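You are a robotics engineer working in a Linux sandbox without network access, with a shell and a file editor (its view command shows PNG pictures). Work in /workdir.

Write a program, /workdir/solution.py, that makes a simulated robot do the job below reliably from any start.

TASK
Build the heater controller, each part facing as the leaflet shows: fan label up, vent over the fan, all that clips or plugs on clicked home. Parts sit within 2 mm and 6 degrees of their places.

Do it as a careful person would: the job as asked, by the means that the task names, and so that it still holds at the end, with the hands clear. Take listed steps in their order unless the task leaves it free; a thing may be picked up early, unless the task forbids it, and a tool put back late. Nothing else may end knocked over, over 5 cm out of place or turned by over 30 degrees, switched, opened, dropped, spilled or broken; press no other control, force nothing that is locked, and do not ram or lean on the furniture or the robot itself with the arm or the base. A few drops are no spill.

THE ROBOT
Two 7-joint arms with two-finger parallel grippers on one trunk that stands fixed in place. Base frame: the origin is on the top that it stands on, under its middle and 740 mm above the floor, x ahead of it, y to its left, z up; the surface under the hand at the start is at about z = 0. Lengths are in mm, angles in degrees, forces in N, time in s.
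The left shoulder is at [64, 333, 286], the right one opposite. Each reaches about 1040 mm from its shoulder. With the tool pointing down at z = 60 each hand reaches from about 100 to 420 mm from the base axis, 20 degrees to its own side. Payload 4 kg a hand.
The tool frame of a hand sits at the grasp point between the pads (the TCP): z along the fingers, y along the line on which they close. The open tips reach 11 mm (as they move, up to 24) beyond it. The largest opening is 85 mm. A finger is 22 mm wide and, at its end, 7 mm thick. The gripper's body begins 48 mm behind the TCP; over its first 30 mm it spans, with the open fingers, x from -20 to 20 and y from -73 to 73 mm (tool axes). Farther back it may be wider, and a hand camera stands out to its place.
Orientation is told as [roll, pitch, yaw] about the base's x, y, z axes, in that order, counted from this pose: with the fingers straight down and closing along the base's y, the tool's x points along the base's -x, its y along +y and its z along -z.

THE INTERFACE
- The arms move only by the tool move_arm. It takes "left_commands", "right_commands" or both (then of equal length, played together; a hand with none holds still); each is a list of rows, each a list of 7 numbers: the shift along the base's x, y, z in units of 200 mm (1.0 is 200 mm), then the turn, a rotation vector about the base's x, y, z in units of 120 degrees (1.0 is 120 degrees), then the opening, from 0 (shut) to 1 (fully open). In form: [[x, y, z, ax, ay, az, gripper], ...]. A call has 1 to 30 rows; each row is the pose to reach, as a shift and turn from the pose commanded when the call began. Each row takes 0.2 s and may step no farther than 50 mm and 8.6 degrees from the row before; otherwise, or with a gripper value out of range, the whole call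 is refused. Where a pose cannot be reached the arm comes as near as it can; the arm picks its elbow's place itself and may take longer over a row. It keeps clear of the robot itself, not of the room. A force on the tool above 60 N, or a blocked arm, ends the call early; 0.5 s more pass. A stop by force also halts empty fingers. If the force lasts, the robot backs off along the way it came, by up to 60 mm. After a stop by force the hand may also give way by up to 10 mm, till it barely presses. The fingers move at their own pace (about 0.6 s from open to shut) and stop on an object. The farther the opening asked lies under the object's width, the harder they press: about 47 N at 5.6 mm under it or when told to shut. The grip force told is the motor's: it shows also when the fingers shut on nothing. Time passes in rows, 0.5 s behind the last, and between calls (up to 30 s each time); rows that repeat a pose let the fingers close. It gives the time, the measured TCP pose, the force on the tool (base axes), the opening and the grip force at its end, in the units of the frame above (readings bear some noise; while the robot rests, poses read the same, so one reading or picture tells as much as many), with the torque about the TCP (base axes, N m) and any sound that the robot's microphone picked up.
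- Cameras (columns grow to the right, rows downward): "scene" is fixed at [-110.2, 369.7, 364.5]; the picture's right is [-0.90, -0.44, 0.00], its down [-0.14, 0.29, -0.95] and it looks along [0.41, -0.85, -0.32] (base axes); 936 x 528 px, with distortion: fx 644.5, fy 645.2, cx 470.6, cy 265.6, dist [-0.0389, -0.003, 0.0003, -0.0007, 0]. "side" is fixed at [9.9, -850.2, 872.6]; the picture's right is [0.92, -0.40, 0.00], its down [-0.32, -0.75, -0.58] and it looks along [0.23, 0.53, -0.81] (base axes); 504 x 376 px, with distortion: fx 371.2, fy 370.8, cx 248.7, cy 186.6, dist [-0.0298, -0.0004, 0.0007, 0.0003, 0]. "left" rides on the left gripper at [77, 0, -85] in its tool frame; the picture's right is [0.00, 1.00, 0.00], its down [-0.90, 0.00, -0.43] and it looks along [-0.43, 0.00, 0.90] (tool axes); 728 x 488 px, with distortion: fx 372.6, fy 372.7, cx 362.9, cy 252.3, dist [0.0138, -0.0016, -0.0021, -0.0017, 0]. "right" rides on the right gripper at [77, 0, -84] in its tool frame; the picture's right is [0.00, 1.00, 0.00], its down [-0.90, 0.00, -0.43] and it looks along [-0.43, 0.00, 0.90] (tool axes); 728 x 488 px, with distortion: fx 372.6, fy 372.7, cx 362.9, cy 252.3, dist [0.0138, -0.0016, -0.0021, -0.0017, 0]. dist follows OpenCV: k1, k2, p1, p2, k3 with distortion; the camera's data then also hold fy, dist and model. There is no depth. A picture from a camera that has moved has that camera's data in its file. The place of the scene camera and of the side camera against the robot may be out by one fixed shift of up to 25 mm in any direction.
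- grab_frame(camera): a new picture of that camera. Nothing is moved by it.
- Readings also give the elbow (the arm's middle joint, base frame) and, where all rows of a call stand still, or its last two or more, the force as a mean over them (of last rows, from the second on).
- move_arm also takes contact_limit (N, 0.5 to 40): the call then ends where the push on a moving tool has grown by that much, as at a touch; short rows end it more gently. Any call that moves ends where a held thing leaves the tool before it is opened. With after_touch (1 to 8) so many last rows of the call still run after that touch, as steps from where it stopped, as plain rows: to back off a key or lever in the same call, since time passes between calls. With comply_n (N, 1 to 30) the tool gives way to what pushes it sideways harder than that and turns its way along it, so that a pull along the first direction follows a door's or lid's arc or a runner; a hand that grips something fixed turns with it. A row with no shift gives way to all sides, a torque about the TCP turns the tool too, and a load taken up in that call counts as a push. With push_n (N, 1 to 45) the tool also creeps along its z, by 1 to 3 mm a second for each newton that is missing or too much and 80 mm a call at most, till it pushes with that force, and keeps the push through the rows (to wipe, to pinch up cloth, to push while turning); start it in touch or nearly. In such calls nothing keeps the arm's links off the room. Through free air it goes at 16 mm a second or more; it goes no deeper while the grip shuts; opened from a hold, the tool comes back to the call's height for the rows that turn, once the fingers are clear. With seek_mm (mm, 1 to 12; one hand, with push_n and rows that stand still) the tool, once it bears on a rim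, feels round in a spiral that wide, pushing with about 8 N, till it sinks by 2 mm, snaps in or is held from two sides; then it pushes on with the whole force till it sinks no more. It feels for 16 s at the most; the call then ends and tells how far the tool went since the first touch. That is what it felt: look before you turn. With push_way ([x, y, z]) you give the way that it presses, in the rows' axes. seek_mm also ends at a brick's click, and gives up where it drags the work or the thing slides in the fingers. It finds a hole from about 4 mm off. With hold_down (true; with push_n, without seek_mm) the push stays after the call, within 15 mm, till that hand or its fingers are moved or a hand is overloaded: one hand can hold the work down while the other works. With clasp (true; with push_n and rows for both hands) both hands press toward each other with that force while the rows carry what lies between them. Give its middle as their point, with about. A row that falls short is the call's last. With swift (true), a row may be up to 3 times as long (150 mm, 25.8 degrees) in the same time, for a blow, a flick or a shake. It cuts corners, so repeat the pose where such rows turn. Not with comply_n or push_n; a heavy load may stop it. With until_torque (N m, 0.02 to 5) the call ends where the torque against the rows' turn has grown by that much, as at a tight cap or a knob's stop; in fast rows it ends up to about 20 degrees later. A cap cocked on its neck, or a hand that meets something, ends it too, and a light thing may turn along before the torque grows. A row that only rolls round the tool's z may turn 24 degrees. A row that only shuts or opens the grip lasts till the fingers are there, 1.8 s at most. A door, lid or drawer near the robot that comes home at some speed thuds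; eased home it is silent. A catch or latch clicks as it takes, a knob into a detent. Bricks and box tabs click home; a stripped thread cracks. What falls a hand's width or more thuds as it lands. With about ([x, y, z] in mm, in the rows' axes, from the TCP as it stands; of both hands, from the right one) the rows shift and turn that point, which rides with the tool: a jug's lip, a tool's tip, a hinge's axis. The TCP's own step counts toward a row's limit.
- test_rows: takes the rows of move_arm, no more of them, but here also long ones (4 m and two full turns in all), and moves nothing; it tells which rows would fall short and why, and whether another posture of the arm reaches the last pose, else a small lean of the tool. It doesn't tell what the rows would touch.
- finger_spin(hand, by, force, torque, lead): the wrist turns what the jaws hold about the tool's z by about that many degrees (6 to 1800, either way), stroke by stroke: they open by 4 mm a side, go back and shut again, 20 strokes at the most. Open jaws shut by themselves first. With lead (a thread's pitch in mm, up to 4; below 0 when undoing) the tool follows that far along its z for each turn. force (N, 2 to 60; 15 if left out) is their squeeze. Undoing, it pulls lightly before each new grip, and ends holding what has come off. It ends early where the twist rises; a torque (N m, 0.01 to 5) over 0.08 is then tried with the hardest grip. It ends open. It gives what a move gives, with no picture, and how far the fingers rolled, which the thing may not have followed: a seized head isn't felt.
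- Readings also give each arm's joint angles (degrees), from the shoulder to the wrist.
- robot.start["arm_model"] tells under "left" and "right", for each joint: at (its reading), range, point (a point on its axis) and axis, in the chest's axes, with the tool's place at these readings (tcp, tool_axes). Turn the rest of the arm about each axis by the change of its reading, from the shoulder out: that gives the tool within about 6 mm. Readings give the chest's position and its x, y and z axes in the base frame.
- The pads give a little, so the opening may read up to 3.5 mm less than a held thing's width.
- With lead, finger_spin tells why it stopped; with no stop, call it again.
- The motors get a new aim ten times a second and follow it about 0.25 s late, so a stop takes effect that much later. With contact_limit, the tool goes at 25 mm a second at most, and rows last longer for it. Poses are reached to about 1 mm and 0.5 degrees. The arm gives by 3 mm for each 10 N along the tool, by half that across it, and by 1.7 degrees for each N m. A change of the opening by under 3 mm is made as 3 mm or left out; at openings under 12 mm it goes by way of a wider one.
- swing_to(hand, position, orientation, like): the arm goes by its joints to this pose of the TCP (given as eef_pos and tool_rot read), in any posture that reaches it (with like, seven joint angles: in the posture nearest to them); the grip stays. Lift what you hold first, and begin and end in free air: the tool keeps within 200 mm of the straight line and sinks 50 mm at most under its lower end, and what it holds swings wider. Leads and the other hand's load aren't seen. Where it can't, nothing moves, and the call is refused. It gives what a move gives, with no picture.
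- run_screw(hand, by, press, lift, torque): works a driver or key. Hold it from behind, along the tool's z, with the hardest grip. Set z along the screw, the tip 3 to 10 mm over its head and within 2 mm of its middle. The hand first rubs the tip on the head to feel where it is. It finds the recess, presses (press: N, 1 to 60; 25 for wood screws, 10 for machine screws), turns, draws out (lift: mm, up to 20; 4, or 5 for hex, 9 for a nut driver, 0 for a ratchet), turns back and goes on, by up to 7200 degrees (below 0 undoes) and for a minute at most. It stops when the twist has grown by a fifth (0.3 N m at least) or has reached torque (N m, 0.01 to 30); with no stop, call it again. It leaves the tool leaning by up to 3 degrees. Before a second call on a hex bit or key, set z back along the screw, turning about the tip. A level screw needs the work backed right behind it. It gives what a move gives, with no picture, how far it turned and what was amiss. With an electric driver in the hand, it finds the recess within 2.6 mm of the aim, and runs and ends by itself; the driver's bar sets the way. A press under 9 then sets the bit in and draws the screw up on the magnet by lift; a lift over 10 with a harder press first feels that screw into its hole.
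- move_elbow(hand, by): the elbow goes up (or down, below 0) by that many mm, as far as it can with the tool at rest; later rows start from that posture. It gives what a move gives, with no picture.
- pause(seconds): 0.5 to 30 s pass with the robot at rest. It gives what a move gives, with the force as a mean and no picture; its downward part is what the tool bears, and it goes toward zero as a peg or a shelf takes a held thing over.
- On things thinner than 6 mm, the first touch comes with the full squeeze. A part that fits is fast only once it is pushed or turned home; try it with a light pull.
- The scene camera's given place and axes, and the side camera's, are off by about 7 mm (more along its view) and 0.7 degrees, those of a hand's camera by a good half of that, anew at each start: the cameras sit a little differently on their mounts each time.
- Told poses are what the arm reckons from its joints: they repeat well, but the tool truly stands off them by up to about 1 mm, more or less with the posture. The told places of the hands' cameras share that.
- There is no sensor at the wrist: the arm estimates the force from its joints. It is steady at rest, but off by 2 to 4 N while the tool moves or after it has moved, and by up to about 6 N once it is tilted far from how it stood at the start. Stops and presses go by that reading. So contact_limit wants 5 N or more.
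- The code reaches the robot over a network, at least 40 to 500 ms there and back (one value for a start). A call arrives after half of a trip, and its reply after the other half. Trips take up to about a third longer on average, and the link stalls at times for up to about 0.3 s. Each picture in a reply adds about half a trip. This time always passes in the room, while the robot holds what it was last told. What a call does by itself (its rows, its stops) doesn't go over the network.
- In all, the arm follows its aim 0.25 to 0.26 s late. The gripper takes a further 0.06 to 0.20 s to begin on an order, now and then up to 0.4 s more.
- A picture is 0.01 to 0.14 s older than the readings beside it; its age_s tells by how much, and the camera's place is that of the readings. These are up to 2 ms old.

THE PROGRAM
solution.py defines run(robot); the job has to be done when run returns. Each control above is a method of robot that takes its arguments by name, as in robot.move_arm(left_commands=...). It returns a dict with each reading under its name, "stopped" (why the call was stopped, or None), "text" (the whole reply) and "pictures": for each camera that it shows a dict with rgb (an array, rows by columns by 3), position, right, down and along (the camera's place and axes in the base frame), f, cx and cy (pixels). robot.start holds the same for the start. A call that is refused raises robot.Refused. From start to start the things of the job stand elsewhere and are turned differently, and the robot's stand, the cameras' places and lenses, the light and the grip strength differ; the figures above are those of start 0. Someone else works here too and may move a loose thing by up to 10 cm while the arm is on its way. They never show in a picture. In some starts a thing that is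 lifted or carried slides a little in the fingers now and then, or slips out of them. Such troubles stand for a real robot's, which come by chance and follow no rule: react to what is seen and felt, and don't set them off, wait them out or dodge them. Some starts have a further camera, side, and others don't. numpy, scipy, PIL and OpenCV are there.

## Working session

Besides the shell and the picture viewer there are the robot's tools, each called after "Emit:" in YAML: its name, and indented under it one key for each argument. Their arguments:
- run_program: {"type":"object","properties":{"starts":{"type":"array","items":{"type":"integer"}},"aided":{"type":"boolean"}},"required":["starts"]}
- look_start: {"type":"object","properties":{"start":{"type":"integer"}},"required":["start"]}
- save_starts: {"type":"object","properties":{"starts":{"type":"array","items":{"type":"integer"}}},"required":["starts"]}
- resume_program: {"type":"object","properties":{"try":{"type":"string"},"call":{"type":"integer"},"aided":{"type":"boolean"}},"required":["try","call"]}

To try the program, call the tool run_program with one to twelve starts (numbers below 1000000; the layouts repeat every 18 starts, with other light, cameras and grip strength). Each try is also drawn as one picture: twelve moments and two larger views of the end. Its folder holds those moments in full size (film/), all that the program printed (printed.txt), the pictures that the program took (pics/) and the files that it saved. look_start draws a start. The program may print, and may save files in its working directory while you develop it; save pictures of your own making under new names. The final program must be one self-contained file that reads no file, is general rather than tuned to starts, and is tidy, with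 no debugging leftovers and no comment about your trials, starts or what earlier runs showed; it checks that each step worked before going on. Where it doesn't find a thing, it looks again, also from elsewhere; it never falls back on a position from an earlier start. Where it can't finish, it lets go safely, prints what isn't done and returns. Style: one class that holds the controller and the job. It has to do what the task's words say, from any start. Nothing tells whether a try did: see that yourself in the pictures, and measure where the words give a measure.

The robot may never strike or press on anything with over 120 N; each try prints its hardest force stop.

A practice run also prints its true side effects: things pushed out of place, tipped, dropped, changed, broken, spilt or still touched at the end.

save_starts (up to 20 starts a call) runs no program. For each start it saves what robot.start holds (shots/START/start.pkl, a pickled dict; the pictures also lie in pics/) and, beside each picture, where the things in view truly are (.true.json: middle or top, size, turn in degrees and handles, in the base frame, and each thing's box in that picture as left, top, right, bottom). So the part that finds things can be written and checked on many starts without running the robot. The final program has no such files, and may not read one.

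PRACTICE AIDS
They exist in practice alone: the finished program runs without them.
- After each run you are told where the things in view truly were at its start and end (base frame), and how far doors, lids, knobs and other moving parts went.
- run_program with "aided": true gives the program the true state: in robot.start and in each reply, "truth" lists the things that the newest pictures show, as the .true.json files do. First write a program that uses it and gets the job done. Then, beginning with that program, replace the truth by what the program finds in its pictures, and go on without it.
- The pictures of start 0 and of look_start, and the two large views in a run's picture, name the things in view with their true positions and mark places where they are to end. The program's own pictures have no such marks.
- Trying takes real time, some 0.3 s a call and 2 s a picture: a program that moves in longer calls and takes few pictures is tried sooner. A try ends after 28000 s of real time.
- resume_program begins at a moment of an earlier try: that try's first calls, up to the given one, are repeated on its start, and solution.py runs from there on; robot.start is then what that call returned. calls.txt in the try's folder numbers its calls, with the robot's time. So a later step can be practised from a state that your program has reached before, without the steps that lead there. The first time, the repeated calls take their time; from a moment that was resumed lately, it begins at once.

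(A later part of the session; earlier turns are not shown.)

Emit:
run_program:
  starts: [612,614,615,617,618,619,620,622,623,625,626,628]

```text
start 612: the program ran to its end; ended at 1312 s after 1029 calls; force stops 0; side effects: none; picture: runs/040_start612/film.png
truly, at the start (base frame, mm): controller base middle [325.0, -390.0, 13.0], turned -90.0 degrees; controller board middle [357.0, -176.0, 17.0], turned -94.0 degrees; cooling fan middle [287.0, -604.0, 10.0], turned 165.0 degrees; power module middle [398.0, -587.0, 11.0], turned 98.0 degrees; humidity sensor middle [200.0, -419.0, 12.0], turned 145.0 degrees; board spacer middle [180.0, -357.0, 5.0], turned -125.0 degrees; board spacer middle [241.0, -295.0, 5.0], turned 35.0 degrees; board spacer middle [442.0, -153.0, 5.0], turned 76.0 degrees; board spacer middle [237.0, -369.0, 5.0], turned -38.0 degrees; board clip middle [105.0, -433.0, 6.0], turned 68.0 degrees; board clip middle [174.0, -30.0, 6.0], turned 100.0 degrees; board clip middle [231.0, -215.0, 6.0], turned -161.0 degrees; board clip middle [448.0, -340.0, 6.0], turned -82.0 degrees; relay middle [190.0, -317.0, 8.0], turned 30.0 degrees; relay middle [410.0, -396.0, 8.0], turned -135.0 degrees; radio module middle [425.0, -93.0, 9.0], turned 17.0 degrees
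truly, at the end (base frame, mm): controller base middle [328.0, -390.0, 13.0], turned -90.0 degrees; controller board middle [328.0, -362.0, 19.0], turned -90.0 degrees; cooling fan middle [354.0, -449.0, 15.0], turned 180.0 degrees; power module middle [298.0, -437.0, 16.0], turned -90.0 degrees; humidity sensor middle [298.0, -465.0, 17.0], turned 90.0 degrees; board spacer middle [349.0, -407.0, 10.0], turned -80.0 degrees; board spacer middle [307.0, -407.0, 10.0], turned -95.0 degrees; board spacer middle [349.0, -317.0, 10.0], turned 64.0 degrees; board spacer middle [307.0, -317.0, 10.0], turned -32.0 degrees; board clip middle [307.0, -407.0, 23.0], turned 127.0 degrees; board clip middle [349.0, -317.0, 23.0], turned 40.0 degrees; board clip middle [307.0, -317.0, 23.0], turned -161.0 degrees; board clip middle [349.0, -407.0, 23.0], turned -98.0 degrees; relay middle [329.0, -333.0, 28.0], turned -90.0 degrees; relay middle [329.0, -353.0, 28.0], turned -90.0 degrees; radio module middle [328.0, -374.0, 25.0], turned -90.0 degrees
Trouble with the spacer: the left arm was stopped: stopped in row 12 (left hand): the held thing left the tool; the commanded pose is now the measured one.
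Trouble with the power: it has slid in the fingers.
The heater controller is built.

start 614: the program ran to its end; ended at 1480 s after 1189 calls; force stops 0; side effects: none; picture: runs/040_start614/film.png
truly, at the start (base frame, mm): controller base middle [207.0, 114.0, 13.0], turned -139.0 degrees; controller board middle [400.0, 256.0, 17.0], turned -145.0 degrees; cooling fan middle [152.0, 352.0, 10.0], turned -52.0 degrees; power module middle [-8.0, -88.0, 11.0], turned 170.0 degrees; humidity sensor middle [33.0, 109.0, 12.0], turned 141.0 degrees; board spacer middle [235.0, 329.0, 5.0], turned -17.0 degrees; board spacer middle [99.0, 273.0, 5.0], turned 47.0 degrees; board spacer middle [610.0, 258.0, 5.0], turned -169.0 degrees; board spacer middle [540.0, 165.0, 5.0], turned 115.0 degrees; board clip middle [351.0, 321.0, 6.0], turned -56.0 degrees; board clip middle [95.0, 47.0, 6.0], turned 17.0 degrees; board clip middle [461.0, 215.0, 6.0], turned 69.0 degrees; board clip middle [255.0, 248.0, 6.0], turned -138.0 degrees; relay middle [456.0, 447.0, 8.0], turned 141.0 degrees; relay middle [296.0, 416.0, 8.0], turned 70.0 degrees; radio module middle [619.0, 130.0, 9.0], turned 64.0 degrees
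truly, at the end (base frame, mm): controller base middle [206.0, 116.0, 13.0], turned -139.0 degrees; controller board middle [228.0, 135.0, 19.0], turned -139.0 degrees; cooling fan middle [179.0, 58.0, 15.0], turned -50.0 degrees; board spacer middle [276.0, 148.0, 10.0], turned -37.0 degrees; board spacer middle [180.0, 121.0, 10.0], turned 117.0 degrees; board spacer middle [207.0, 89.0, 10.0], turned 141.0 degrees; board spacer middle [248.0, 179.0, 10.0], turned 141.0 degrees; board clip middle [207.0, 89.0, 23.0], turned -121.0 degrees; board clip middle [180.0, 121.0, 23.0], turned -2.0 degrees; board clip middle [275.0, 148.0, 23.0], turned 78.0 degrees; board clip middle [248.0, 180.0, 23.0], turned -144.0 degrees; relay middle [235.0, 140.0, 28.0], turned -139.0 degrees; relay middle [250.0, 154.0, 28.0], turned -139.0 degrees; radio module middle [219.0, 127.0, 25.0], turned -139.0 degrees; terminal plug middle [205.0, 115.0, 26.0], turned -140.0 degrees; controller hood middle [206.0, 116.0, 32.0], turned -139.0 degrees
The heater controller is built.

start 615: the program ran to its end; ended at 1163 s after 932 calls; force stops 0; side effects: none; picture: runs/040_start615/film.png
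truly, at the start (base frame, mm): controller base middle [179.0, 121.0, 13.0], turned 61.0 degrees; controller board middle [433.0, 204.0, 17.0], turned -94.0 degrees; cooling fan middle [357.0, 65.0, 10.0], turned -6.0 degrees; power module middle [116.0, -32.0, 11.0], turned 95.0 degrees; humidity sensor middle [175.0, -85.0, 12.0], turned 167.0 degrees; board spacer middle [248.0, 258.0, 5.0], turned 135.0 degrees; board spacer middle [213.0, 482.0, 5.0], turned 81.0 degrees; board spacer middle [469.0, 344.0, 5.0], turned -28.0 degrees; board spacer middle [313.0, 200.0, 5.0], turned -43.0 degrees; board clip middle [461.0, 400.0, 6.0], turned -39.0 degrees; board clip middle [218.0, -22.0, 6.0], turned -73.0 degrees; board clip middle [493.0, 89.0, 6.0], turned 113.0 degrees; board clip middle [404.0, 372.0, 6.0], turned -87.0 degrees; relay middle [218.0, 360.0, 8.0], turned -115.0 degrees; relay middle [440.0, -42.0, 8.0], turned 70.0 degrees; radio module middle [280.0, 305.0, 9.0], turned -164.0 degrees
truly, at the end (base frame, mm): controller base middle [179.0, 123.0, 13.0], turned 61.0 degrees; controller board middle [166.0, 98.0, 19.0], turned 61.0 degrees; cooling fan middle [184.0, 187.0, 15.0], turned 61.0 degrees; power module middle [227.0, 149.0, 16.0], turned 61.0 degrees; humidity sensor middle [241.0, 174.0, 17.0], turned -120.0 degrees; board clip middle [168.0, 148.0, 23.0], turned -57.0 degrees; board clip middle [205.0, 127.0, 23.0], turned 130.0 degrees; relay middle [152.0, 73.0, 28.0], turned 61.0 degrees; relay middle [162.0, 90.0, 28.0], turned 61.0 degrees; radio module middle [172.0, 109.0, 25.0], turned 61.0 degrees; terminal plug middle [180.0, 125.0, 26.0], turned 61.0 degrees; controller hood middle [179.0, 123.0, 32.0], turned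 61.0 degrees; display module middle [179.0, 123.0, 57.0], turned 61.0 degrees; red control knob middle [235.0, 163.0, 56.0], turned -126.0 degrees; red control knob middle [175.0, 54.0, 56.0], turned 120.0 degrees; spool platter middle [275.0, 730.0, 10.0], turned -90.0 degrees
Trouble with the sensor: the right arm was stopped: stopped in row 1 (right hand): the held thing left the tool; the commanded pose is now the measured one.
The heater controller is built.

start 617: the program ran to its end; ended at 1348 s after 1022 calls; force stops 0; side effects: none; picture: runs/040_start617/film.png
truly, at the start (base frame, mm): controller base middle [353.0, -479.0, 13.0], turned -85.0 degrees; controller board middle [279.0, -267.0, 17.0], turned -92.0 degrees; cooling fan middle [136.0, -440.0, 10.0], turned 76.0 degrees; power module middle [204.0, -483.0, 11.0], turned 112.0 degrees; humidity sensor middle [120.0, -712.0, 12.0], turned 67.0 degrees; board spacer middle [341.0, -76.0, 5.0], turned 69.0 degrees; board spacer middle [336.0, -159.0, 5.0], turned -44.0 degrees; board spacer middle [448.0, -227.0, 5.0], turned 107.0 degrees; board spacer middle [484.0, -483.0, 5.0], turned 92.0 degrees; board clip middle [228.0, -536.0, 6.0], turned 13.0 degrees; board clip middle [170.0, -186.0, 6.0], turned -87.0 degrees; board clip middle [377.0, -276.0, 6.0], turned -74.0 degrees; board clip middle [171.0, -294.0, 6.0], turned 174.0 degrees; relay middle [188.0, -544.0, 8.0], turned 25.0 degrees; relay middle [409.0, -606.0, 8.0], turned -159.0 degrees; radio module middle [386.0, -329.0, 9.0], turned 176.0 degrees
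truly, at the end (base frame, mm): controller base middle [356.0, -478.0, 13.0], turned -86.0 degrees; controller board middle [355.0, -449.0, 19.0], turned -86.0 degrees; cooling fan middle [387.0, -535.0, 15.0], turned 94.0 degrees; power module middle [329.0, -527.0, 16.0], turned -86.0 degrees; humidity sensor middle [332.0, -555.0, 17.0], turned 94.0 degrees; board spacer middle [379.0, -493.0, 10.0], turned -6.0 degrees; board spacer middle [330.0, -406.0, 10.0], turned -102.0 degrees; board spacer middle [372.0, -403.0, 10.0], turned 79.0 degrees; board clip middle [330.0, -406.0, 23.0], turned -12.0 degrees; board clip middle [378.0, -493.0, 23.0], turned -174.0 degrees; board clip middle [372.0, -403.0, 23.0], turned -102.0 degrees; board clip middle [337.0, -496.0, 23.0], turned 102.0 degrees; relay middle [353.0, -420.0, 28.0], turned -86.0 degrees; relay middle [354.0, -440.0, 28.0], turned -86.0 degrees; radio module middle [356.0, -461.0, 25.0], turned -86.0 degrees; terminal plug middle [357.0, -480.0, 27.0], turned 94.0 degrees
Trouble with the sensor: it has slid in the fingers.
Trouble with the hood: the right arm was stopped: stopped in row 2 (right hand): the held thing left the tool; the commanded pose is now the measured one.
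Trouble with the hood: the right arm was stopped: stopped in row 2 (right hand): the held thing left the tool; the commanded pose is now the measured one.
The heater controller is built.

start 618: the program ran to its end; ended at 1431 s after 1116 calls; force stops 0; side effects: none; picture: runs/040_start618/film.png
truly, at the start (base frame, mm): controller base middle [324.0, -412.0, 13.0], turned -90.0 degrees; controller board middle [372.0, -245.0, 17.0], turned -90.0 degrees; cooling fan middle [62.0, -675.0, 10.0], turned 83.0 degrees; power module middle [326.0, -580.0, 11.0], turned -113.0 degrees; humidity sensor middle [244.0, -541.0, 12.0], turned 68.0 degrees; board spacer middle [195.0, -452.0, 5.0], turned 63.0 degrees; board spacer middle [51.0, -428.0, 5.0], turned 8.0 degrees; board spacer middle [196.0, -276.0, 5.0], turned 131.0 degrees; board spacer middle [438.0, -144.0, 5.0], turned 31.0 degrees; board clip middle [228.0, -105.0, 6.0], turned -70.0 degrees; board clip middle [236.0, -497.0, 6.0], turned -157.0 degrees; board clip middle [282.0, -230.0, 6.0], turned -156.0 degrees; board clip middle [462.0, -338.0, 6.0], turned -22.0 degrees; relay middle [412.0, -519.0, 8.0], turned -38.0 degrees; relay middle [114.0, -403.0, 8.0], turned 45.0 degrees; radio module middle [237.0, -161.0, 9.0], turned 108.0 degrees
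truly, at the end (base frame, mm): controller base middle [325.0, -410.0, 13.0], turned -91.0 degrees; controller board middle [326.0, -382.0, 19.0], turned -91.0 degrees; cooling fan middle [350.0, -469.0, 15.0], turned 89.0 degrees; power module middle [294.0, -457.0, 16.0], turned -91.0 degrees; humidity sensor middle [293.0, -484.0, 17.0], turned 89.0 degrees; board spacer middle [345.0, -427.0, 10.0], turned 60.0 degrees; board spacer middle [304.0, -426.0, 10.0], turned -8.0 degrees; board spacer middle [305.0, -336.0, 10.0], turned 169.0 degrees; board spacer middle [347.0, -337.0, 10.0], turned -3.0 degrees; board clip middle [303.0, -426.0, 23.0], turned -99.0 degrees; board clip middle [305.0, -336.0, 23.0], turned 177.0 degrees; board clip middle [345.0, -427.0, 23.0], turned -23.0 degrees; relay middle [326.0, -373.0, 28.0], turned -91.0 degrees; relay middle [326.0, -353.0, 28.0], turned -91.0 degrees; radio module middle [325.0, -394.0, 25.0], turned -91.0 degrees; terminal plug middle [325.0, -412.0, 27.0], turned -91.0 degrees
Trouble with the spacer: the fingers did not close on it.
Trouble with the spacer: the right arm was stopped: stopped in row 5 (right hand): the held thing left the tool; the commanded pose is now the measured one.
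Trouble with the clip: it has slid in the fingers.
Trouble with the relay: the right arm was stopped: stopped in row 16 (right hand): the held thing left the tool; the commanded pose is now the measured one.
Trouble with the sensor: it is not in its seat.
Trouble with the sensor: it has slid in the fingers.
Trouble with the sensor: it is not in its seat.
The heater controller is built.

start 619: the program ran to its end; ended at 1267 s after 909 calls; force stops 0; side effects: none; picture: runs/040_start619/film.png
truly, at the start (base frame, mm): controller base middle [275.0, 60.0, 13.0], turned -90.0 degrees; controller board middle [351.0, 276.0, 17.0], turned -77.0 degrees; cooling fan middle [151.0, 77.0, 10.0], turned -92.0 degrees; power module middle [110.0, -48.0, 11.0], turned -167.0 degrees; humidity sensor middle [110.0, -266.0, 12.0], turned 12.0 degrees; board spacer middle [456.0, 368.0, 5.0], turned 57.0 degrees; board spacer middle [276.0, 420.0, 5.0], turned 112.0 degrees; board spacer middle [203.0, 314.0, 5.0], turned 77.0 degrees; board spacer middle [307.0, 193.0, 5.0], turned 11.0 degrees; board clip middle [426.0, 137.0, 6.0], turned -143.0 degrees; board clip middle [297.0, -104.0, 6.0], turned 180.0 degrees; board clip middle [162.0, 137.0, 6.0], turned -139.0 degrees; board clip middle [379.0, 69.0, 6.0], turned -53.0 degrees; relay middle [199.0, 263.0, 8.0], turned 128.0 degrees; relay middle [204.0, 202.0, 8.0], turned -59.0 degrees; radio module middle [144.0, 260.0, 9.0], turned -139.0 degrees
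truly, at the end (base frame, mm): controller base middle [276.0, 62.0, 13.0], turned -90.0 degrees; controller board middle [276.0, 90.0, 19.0], turned -90.0 degrees; cooling fan middle [302.0, 3.0, 15.0], turned -90.0 degrees; power module middle [246.0, 15.0, 16.0], turned -90.0 degrees; board spacer middle [297.0, 45.0, 10.0], turned 0.0 degrees; board spacer middle [255.0, 45.0, 10.0], turned 7.0 degrees; board spacer middle [255.0, 135.0, 10.0], turned 76.0 degrees; board spacer middle [297.0, 135.0, 10.0], turned 13.0 degrees; board clip middle [297.0, 45.0, 23.0], turned -39.0 degrees; board clip middle [254.0, 135.0, 23.0], turned -166.0 degrees; board clip middle [255.0, 45.0, 23.0], turned -154.0 degrees; board clip middle [296.0, 135.0, 23.0], turned -55.0 degrees; relay middle [275.0, 119.0, 28.0], turned -90.0 degrees; relay middle [276.0, 99.0, 28.0], turned -90.0 degrees; terminal plug middle [276.0, 59.0, 27.0], turned 90.0 degrees; controller hood middle [276.0, 62.0, 32.0], turned -90.0 degrees
The heater controller is built.

start 620: the program ran to its end; ended at 1000 s after 907 calls; force stops 0; side effects: none; picture: runs/040_start620/film.png
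truly, at the start (base frame, mm): controller base middle [328.0, 135.0, 13.0], turned -134.0 degrees; controller board middle [477.0, 230.0, 17.0], turned -135.0 degrees; cooling fan middle [107.0, 86.0, 10.0], turned 98.0 degrees; power module middle [167.0, 142.0, 11.0], turned -151.0 degrees; humidity sensor middle [154.0, 208.0, 12.0], turned 147.0 degrees; board spacer middle [562.0, 334.0, 5.0], turned 11.0 degrees; board spacer middle [561.0, 404.0, 5.0], turned 75.0 degrees; board spacer middle [365.0, 390.0, 5.0], turned 68.0 degrees; board spacer middle [193.0, 301.0, 5.0], turned 88.0 degrees; board clip middle [499.0, 394.0, 6.0], turned 53.0 degrees; board clip middle [375.0, 355.0, 6.0], turned -146.0 degrees; board clip middle [492.0, 517.0, 6.0], turned 158.0 degrees; board clip middle [445.0, 342.0, 6.0], turned 158.0 degrees; relay middle [223.0, 392.0, 8.0], turned -132.0 degrees; relay middle [430.0, 276.0, 8.0], turned 143.0 degrees; radio module middle [197.0, 240.0, 9.0], turned -84.0 degrees
truly, at the end (base frame, mm): controller base middle [330.0, 136.0, 13.0], turned -134.0 degrees; controller board middle [350.0, 156.0, 19.0], turned -135.0 degrees; cooling fan middle [307.0, 76.0, 15.0], turned 46.0 degrees; power module middle [276.0, 123.0, 16.0], turned -134.0 degrees; humidity sensor middle [257.0, 103.0, 17.0], turned -134.0 degrees; board spacer middle [303.0, 139.0, 10.0], turned -20.0 degrees; board spacer middle [366.0, 203.0, 10.0], turned 53.0 degrees; board spacer middle [333.0, 110.0, 10.0], turned 24.0 degrees; board spacer middle [396.0, 173.0, 10.0], turned 58.0 degrees; board clip middle [366.0, 203.0, 23.0], turned 23.0 degrees; board clip middle [396.0, 174.0, 23.0], turned -176.0 degrees; board clip middle [333.0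, 109.0, 23.0], turned 114.0 degrees; relay middle [356.0, 163.0, 28.0], turned -135.0 degrees; radio module middle [341.0, 148.0, 25.0], turned -135.0 degrees; terminal plug middle [328.0, 135.0, 26.0], turned 46.0 degrees; controller hood middle [330.0, 136.0, 32.0], turned -134.0 degrees
The heater controller is built.

start 622: the program ran to its end; ended at 1477 s after 891 calls; force stops 0; side effects: none; picture: runs/040_start622/film.png
truly, at the start (base frame, mm): controller base middle [323.0, -330.0, 13.0], turned 88.0 degrees; controller board middle [407.0, -134.0, 17.0], turned -106.0 degrees; cooling fan middle [107.0, -431.0, 10.0], turned -67.0 degrees; power module middle [172.0, -578.0, 11.0], turned -162.0 degrees; humidity sensor middle [380.0, -520.0, 12.0], turned -174.0 degrees; board spacer middle [228.0, -470.0, 5.0], turned -51.0 degrees; board spacer middle [181.0, -258.0, 5.0], turned -52.0 degrees; board spacer middle [109.0, -115.0, 5.0], turned -141.0 degrees; board spacer middle [142.0, -103.0, 5.0], turned -82.0 degrees; board clip middle [287.0, -74.0, 6.0], turned 173.0 degrees; board clip middle [166.0, -423.0, 6.0], turned -96.0 degrees; board clip middle [159.0, -214.0, 6.0], turned 14.0 degrees; board clip middle [395.0, 10.0, 6.0], turned 178.0 degrees; relay middle [217.0, -324.0, 8.0], turned 95.0 degrees; relay middle [490.0, -35.0, 8.0], turned -70.0 degrees; radio module middle [44.0, -76.0, 9.0], turned 163.0 degrees
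truly, at the end (base frame, mm): controller base middle [326.0, -330.0, 13.0], turned 89.0 degrees; controller board middle [325.0, -358.0, 19.0], turned 89.0 degrees; cooling fan middle [301.0, -271.0, 15.0], turned 89.0 degrees; power module middle [357.0, -283.0, 16.0], turned 89.0 degrees; humidity sensor middle [357.0, -256.0, 17.0], turned -91.0 degrees; board spacer middle [345.0, -403.0, 10.0], turned 34.0 degrees; board clip middle [347.0, -314.0, 23.0], turned -98.0 degrees; board clip middle [305.0, -313.0, 23.0], turned 27.0 degrees; relay middle [325.0, -367.0, 28.0], turned 88.0 degrees; relay middle [324.0, -387.0, 28.0], turned 89.0 degrees; terminal plug middle [325.0, -327.0, 26.0], turned 89.0 degrees; controller hood middle [326.0, -330.0, 32.0], turned 89.0 degrees; display module middle [326.0, -330.0, 57.0], turned 89.0 degrees; red control knob middle [357.0, -269.0, 56.0], turned -106.0 degrees; red control knob middle [354.0, -393.0, 56.0], turned -130.0 degrees; ball cage middle [225.0, 815.0, 7.0], turned -80.0 degrees
The heater controller is built.

start 623: the program ran to its end; ended at 1045 s after 792 calls; force stops 0; side effects: none; picture: runs/040_start623/film.png
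truly, at the start (base frame, mm): controller base middle [325.0, -390.0, 13.0], turned -90.0 degrees; controller board middle [364.0, -179.0, 17.0], turned -67.0 degrees; cooling fan middle [72.0, -507.0, 10.0], turned -75.0 degrees; power module middle [227.0, -556.0, 11.0], turned -113.0 degrees; humidity sensor middle [305.0, -585.0, 12.0], turned -64.0 degrees; board spacer middle [458.0, -472.0, 5.0], turned -78.0 degrees; board spacer middle [348.0, -543.0, 5.0], turned 59.0 degrees; board spacer middle [212.0, -283.0, 5.0], turned 77.0 degrees; board spacer middle [484.0, -245.0, 5.0], turned -110.0 degrees; board clip middle [213.0, -112.0, 6.0], turned 122.0 degrees; board clip middle [204.0, -397.0, 6.0], turned 98.0 degrees; board clip middle [160.0, -418.0, 6.0], turned -94.0 degrees; board clip middle [521.0, -109.0, 6.0], turned 5.0 degrees; relay middle [256.0, -87.0, 8.0], turned 137.0 degrees; relay middle [242.0, -168.0, 8.0], turned -134.0 degrees; radio module middle [481.0, -411.0, 9.0], turned 120.0 degrees
truly, at the end (base frame, mm): controller base middle [326.0, -396.0, 13.0], turned -90.0 degrees; controller board middle [326.0, -368.0, 19.0], turned -90.0 degrees; cooling fan middle [353.0, -455.0, 15.0], turned -90.0 degrees; humidity sensor middle [297.0, -471.0, 17.0], turned -90.0 degrees; board spacer middle [347.0, -413.0, 10.0], turned -72.0 degrees; board spacer middle [347.0, -323.0, 10.0], turned 108.0 degrees; board spacer middle [305.0, -323.0, 10.0], turned 71.0 degrees; board spacer middle [305.0, -413.0, 10.0], turned -170.0 degrees; board clip middle [305.0, -323.0, 23.0], turned 62.0 degrees; board clip middle [347.0, -413.0, 23.0], turned 98.0 degrees; board clip middle [305.0, -413.0, 23.0], turned -19.0 degrees;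 board clip middle [347.0, -323.0, 23.0], turned -25.0 degrees; relay middle [326.0, -359.0, 28.0], turned -90.0 degrees; relay middle [326.0, -339.0, 28.0], turned -89.0 degrees; radio module middle [326.0, -380.0, 25.0], turned -90.0 degrees; terminal plug middle [326.0, -399.0, 26.0], turned -89.0 degrees
The heater controller is built.

start 625: the program ran to its end; ended at 1293 s after 976 calls; force stops 0; side effects: none; picture: runs/040_start625/film.png
truly, at the start (base frame, mm): controller base middle [235.0, -423.0, 13.0], turned -93.0 degrees; controller board middle [340.0, -231.0, 17.0], turned -90.0 degrees; cooling fan middle [6.0, -551.0, 10.0], turned -135.0 degrees; power module middle [180.0, -635.0, 11.0], turned 40.0 degrees; humidity sensor middle [301.0, -548.0, 12.0], turned -24.0 degrees; board spacer middle [61.0, -570.0, 5.0], turned -94.0 degrees; board spacer middle [316.0, -100.0, 5.0], turned -112.0 degrees; board spacer middle [276.0, -98.0, 5.0], turned 166.0 degrees; board spacer middle [377.0, -407.0, 5.0], turned -171.0 degrees; board clip middle [418.0, -380.0, 6.0], turned 155.0 degrees; board clip middle [97.0, 21.0, 6.0], turned -89.0 degrees; board clip middle [272.0, -298.0, 6.0], turned -10.0 degrees; board clip middle [377.0, -78.0, 6.0], turned -89.0 degrees; relay middle [195.0, -248.0, 8.0], turned 26.0 degrees; relay middle [402.0, -170.0, 8.0], turned -78.0 degrees; radio module middle [265.0, -229.0, 9.0], turned 68.0 degrees
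truly, at the end (base frame, mm): controller base middle [238.0, -425.0, 13.0], turned -93.0 degrees; controller board middle [239.0, -397.0, 19.0], turned -93.0 degrees; cooling fan middle [261.0, -486.0, 15.0], turned -93.0 degrees; power module middle [206.0, -470.0, 16.0], turned -92.0 degrees; humidity sensor middle [204.0, -498.0, 17.0], turned -93.0 degrees; board spacer middle [216.0, -441.0, 10.0], turned -114.0 degrees; board spacer middle [220.0, -351.0, 10.0], turned 150.0 degrees; board spacer middle [258.0, -443.0, 10.0], turned 174.0 degrees; board clip middle [258.0, -443.0, 23.0], turned -118.0 degrees; board clip middle [216.0, -441.0, 23.0], turned -61.0 degrees; board clip middle [262.0, -353.0, 23.0], turned -13.0 degrees; board clip middle [220.0, -351.0, 23.0], turned -106.0 degrees; relay middle [240.0, -389.0, 28.0], turned -93.0 degrees; relay middle [240.0, -369.0, 28.0], turned -92.0 degrees; radio module middle [239.0, -409.0, 25.0], turned -93.0 degrees; controller hood middle [238.0, -425.0, 32.0], turned -93.0 degrees
The heater controller is built.

start 626: the program ran to its end; ended at 1452 s after 1012 calls; force stops 1, the hardest at 60 N; side effects: none; picture: runs/040_start626/film.png
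truly, at the start (base frame, mm): controller base middle [333.0, -422.0, 13.0], turned -85.0 degrees; controller board middle [434.0, -245.0, 17.0], turned -102.0 degrees; cooling fan middle [72.0, -651.0, 10.0], turned -45.0 degrees; power module middle [52.0, -569.0, 11.0], turned -170.0 degrees; humidity sensor middle [235.0, -832.0, 12.0], turned 49.0 degrees; board spacer middle [175.0, -405.0, 5.0], turned -104.0 degrees; board spacer middle [191.0, -288.0, 5.0], turned -112.0 degrees; board spacer middle [152.0, -176.0, 5.0], turned -179.0 degrees; board spacer middle [460.0, -158.0, 5.0], turned -49.0 degrees; board clip middle [233.0, -258.0, 6.0], turned 86.0 degrees; board clip middle [127.0, -568.0, 6.0], turned 104.0 degrees; board clip middle [456.0, -340.0, 6.0], turned -157.0 degrees; board clip middle [265.0, -78.0, 6.0], turned 86.0 degrees; relay middle [295.0, -241.0, 8.0], turned -35.0 degrees; relay middle [359.0, -49.0, 8.0], turned -62.0 degrees; radio module middle [61.0, -224.0, 9.0], turned 53.0 degrees
truly, at the end (base frame, mm): controller base middle [336.0, -422.0, 13.0], turned -85.0 degrees; controller board middle [334.0, -393.0, 19.0], turned -85.0 degrees; cooling fan middle [367.0, -478.0, 15.0], turned 5.0 degrees; humidity sensor middle [312.0, -499.0, 17.0], turned 95.0 degrees; board spacer middle [316.0, -440.0, 10.0], turned -123.0 degrees; board spacer middle [308.0, -351.0, 10.0], turned -104.0 degrees; board spacer middle [359.0, -437.0, 10.0], turned 43.0 degrees; board spacer middle [351.0, -347.0, 10.0], turned -87.0 degrees; board clip middle [316.0, -440.0, 23.0], turned 75.0 degrees; board clip middle [358.0, -437.0, 23.0], turned -153.0 degrees; board clip middle [350.0, -347.0, 23.0], turned 30.0 degrees;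 relay middle [331.0, -364.0, 28.0], turned -85.0 degrees; relay middle [333.0, -384.0, 28.0], turned -85.0 degrees; radio module middle [335.0, -405.0, 25.0], turned -85.0 degrees; terminal plug middle [336.0, -423.0, 26.0], turned -85.0 degrees; controller hood middle [336.0, -422.0, 32.0], turned -85.0 degrees
Trouble with the spacer: the right arm was stopped: stopped in row 5 (right hand): the held thing left the tool; the commanded pose is now the measured one.
Trouble with the display: it has slid in the fingers.
The heater controller is built.

start 628: the program ran to its end; ended at 1146 s after 927 calls; force stops 0; side effects: none; picture: runs/040_start628/film.png
truly, at the start (base frame, mm): controller base middle [330.0, 38.0, 13.0], turned -90.0 degrees; controller board middle [375.0, 200.0, 17.0], turned -90.0 degrees; cooling fan middle [262.0, -133.0, 10.0], turned -157.0 degrees; power module middle [83.0, 78.0, 11.0], turned 78.0 degrees; humidity sensor middle [268.0, -276.0, 12.0], turned -119.0 degrees; board spacer middle [207.0, -19.0, 5.0], turned 43.0 degrees; board spacer middle [515.0, 375.0, 5.0], turned -142.0 degrees; board spacer middle [219.0, 127.0, 5.0], turned 57.0 degrees; board spacer middle [344.0, 386.0, 5.0], turned 35.0 degrees; board clip middle [322.0, 217.0, 6.0], turned -142.0 degrees; board clip middle [435.0, -8.0, 6.0], turned 172.0 degrees; board clip middle [154.0, 69.0, 6.0], turned 11.0 degrees; board clip middle [236.0, 204.0, 6.0], turned 20.0 degrees; relay middle [436.0, 108.0, 8.0], turned -150.0 degrees; relay middle [271.0, 329.0, 8.0], turned 168.0 degrees; radio module middle [269.0, 267.0, 9.0], turned -57.0 degrees
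truly, at the end (base frame, mm): controller base middle [330.0, 40.0, 13.0], turned -90.0 degrees; controller board middle [330.0, 68.0, 19.0], turned -90.0 degrees; cooling fan middle [356.0, -19.0, 15.0], turned 180.0 degrees; power module middle [300.0, -6.0, 16.0], turned -90.0 degrees; humidity sensor middle [300.0, -35.0, 17.0], turned -90.0 degrees; board spacer middle [351.0, 113.0, 10.0], turned 43.0 degrees; board spacer middle [309.0, 23.0, 10.0], turned 158.0 degrees; board clip middle [351.0, 113.0, 23.0], turned -159.0 degrees; board clip middle [309.0, 113.0, 23.0], turned 40.0 degrees; board clip middle [309.0, 23.0, 23.0], turned 5.0 degrees; relay middle [330.0, 77.0, 28.0], turned -91.0 degrees; relay middle [330.0, 97.0, 28.0], turned -90.0 degrees; radio module middle [330.0, 56.0, 25.0], turned -89.0 degrees; terminal plug middle [330.0, 37.0, 27.0], turned -89.0 degrees; controller hood middle [330.0, 40.0, 32.0], turned -90.0 degrees; display module middle [330.0, 40.0, 57.0], turned -90.0 degrees
The heater controller is built.
```

```bash
cd /workdir && cmp solution.py final_040.py && cmp solution.py runs/040_start612/solution.py && echo same && python3 - <<'E'
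import glob,cv2,numpy as np,os
ds=sorted(glob.glob('runs/040_*'))
def sheet(ims,out): cv2.imwrite(out,np.vstack([np.hstack(ims[k:k+3]) for k in range(0,12,3)]))
def tile(f,d):
    i=cv2.resize(cv2.imread(f),(600,402)); i=(255*(i/255)**.7).astype(np.uint8); cv2.putText(i,d[5:]+' '+os.path.basename(f),(3,14),0,.5,(255,255,0),1,cv2.LINE_AA); return i
def inside(f):
    h=cv2.cvtColor(cv2.imread(f),cv2.COLOR_BGR2HSV); H,S,V=h.transpose(2,0,1).astype(int)
    return ((H>124)&(H<150)&(S>70)&(V>50)).sum()>250 and ((H>18)&(H<32)&(S>130)&(V>70)).sum()>250
A=[];B=[];C=[]
for d in ds:
    fs=sorted([f for f in glob.glob(d+'/pics/*.png')],key=lambda f:int(os.path.basename(f).split('_')[0]))
    A.append(tile(fs[-1],d)); C.append(tile(next(f for f in fs[::-1] if inside(f)),d))
    j=cv2.imread(d+'/film.png')[618:982,:640].copy(); cv2.putText(j,d[5:],(3,14),0,.5,(255,0,0),1,cv2.LINE_AA); B.append(j)
sheet(A,'/tmp/a.png'); sheet(B,'/tmp/b.png'); sheet(C,'/tmp/c.png')
E
for p in 'left the tool' 'slid in' 'did not close' 'not in its seat' 'no click'; do echo "$p: $(cat runs/040_*/printed.txt | grep -c "$p") in $(grep -l "$p" runs/040_*/printed.txt | wc -l) tries"; done; grep -l Trouble runs/040_*/printed.txt | wc -l
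```

```text
same
left the tool: 7 in 5 tries
slid in: 5 in 4 tries
did not close: 1 in 1 tries
not in its seat: 2 in 1 tries
no click: 0 in 0 tries
5
```

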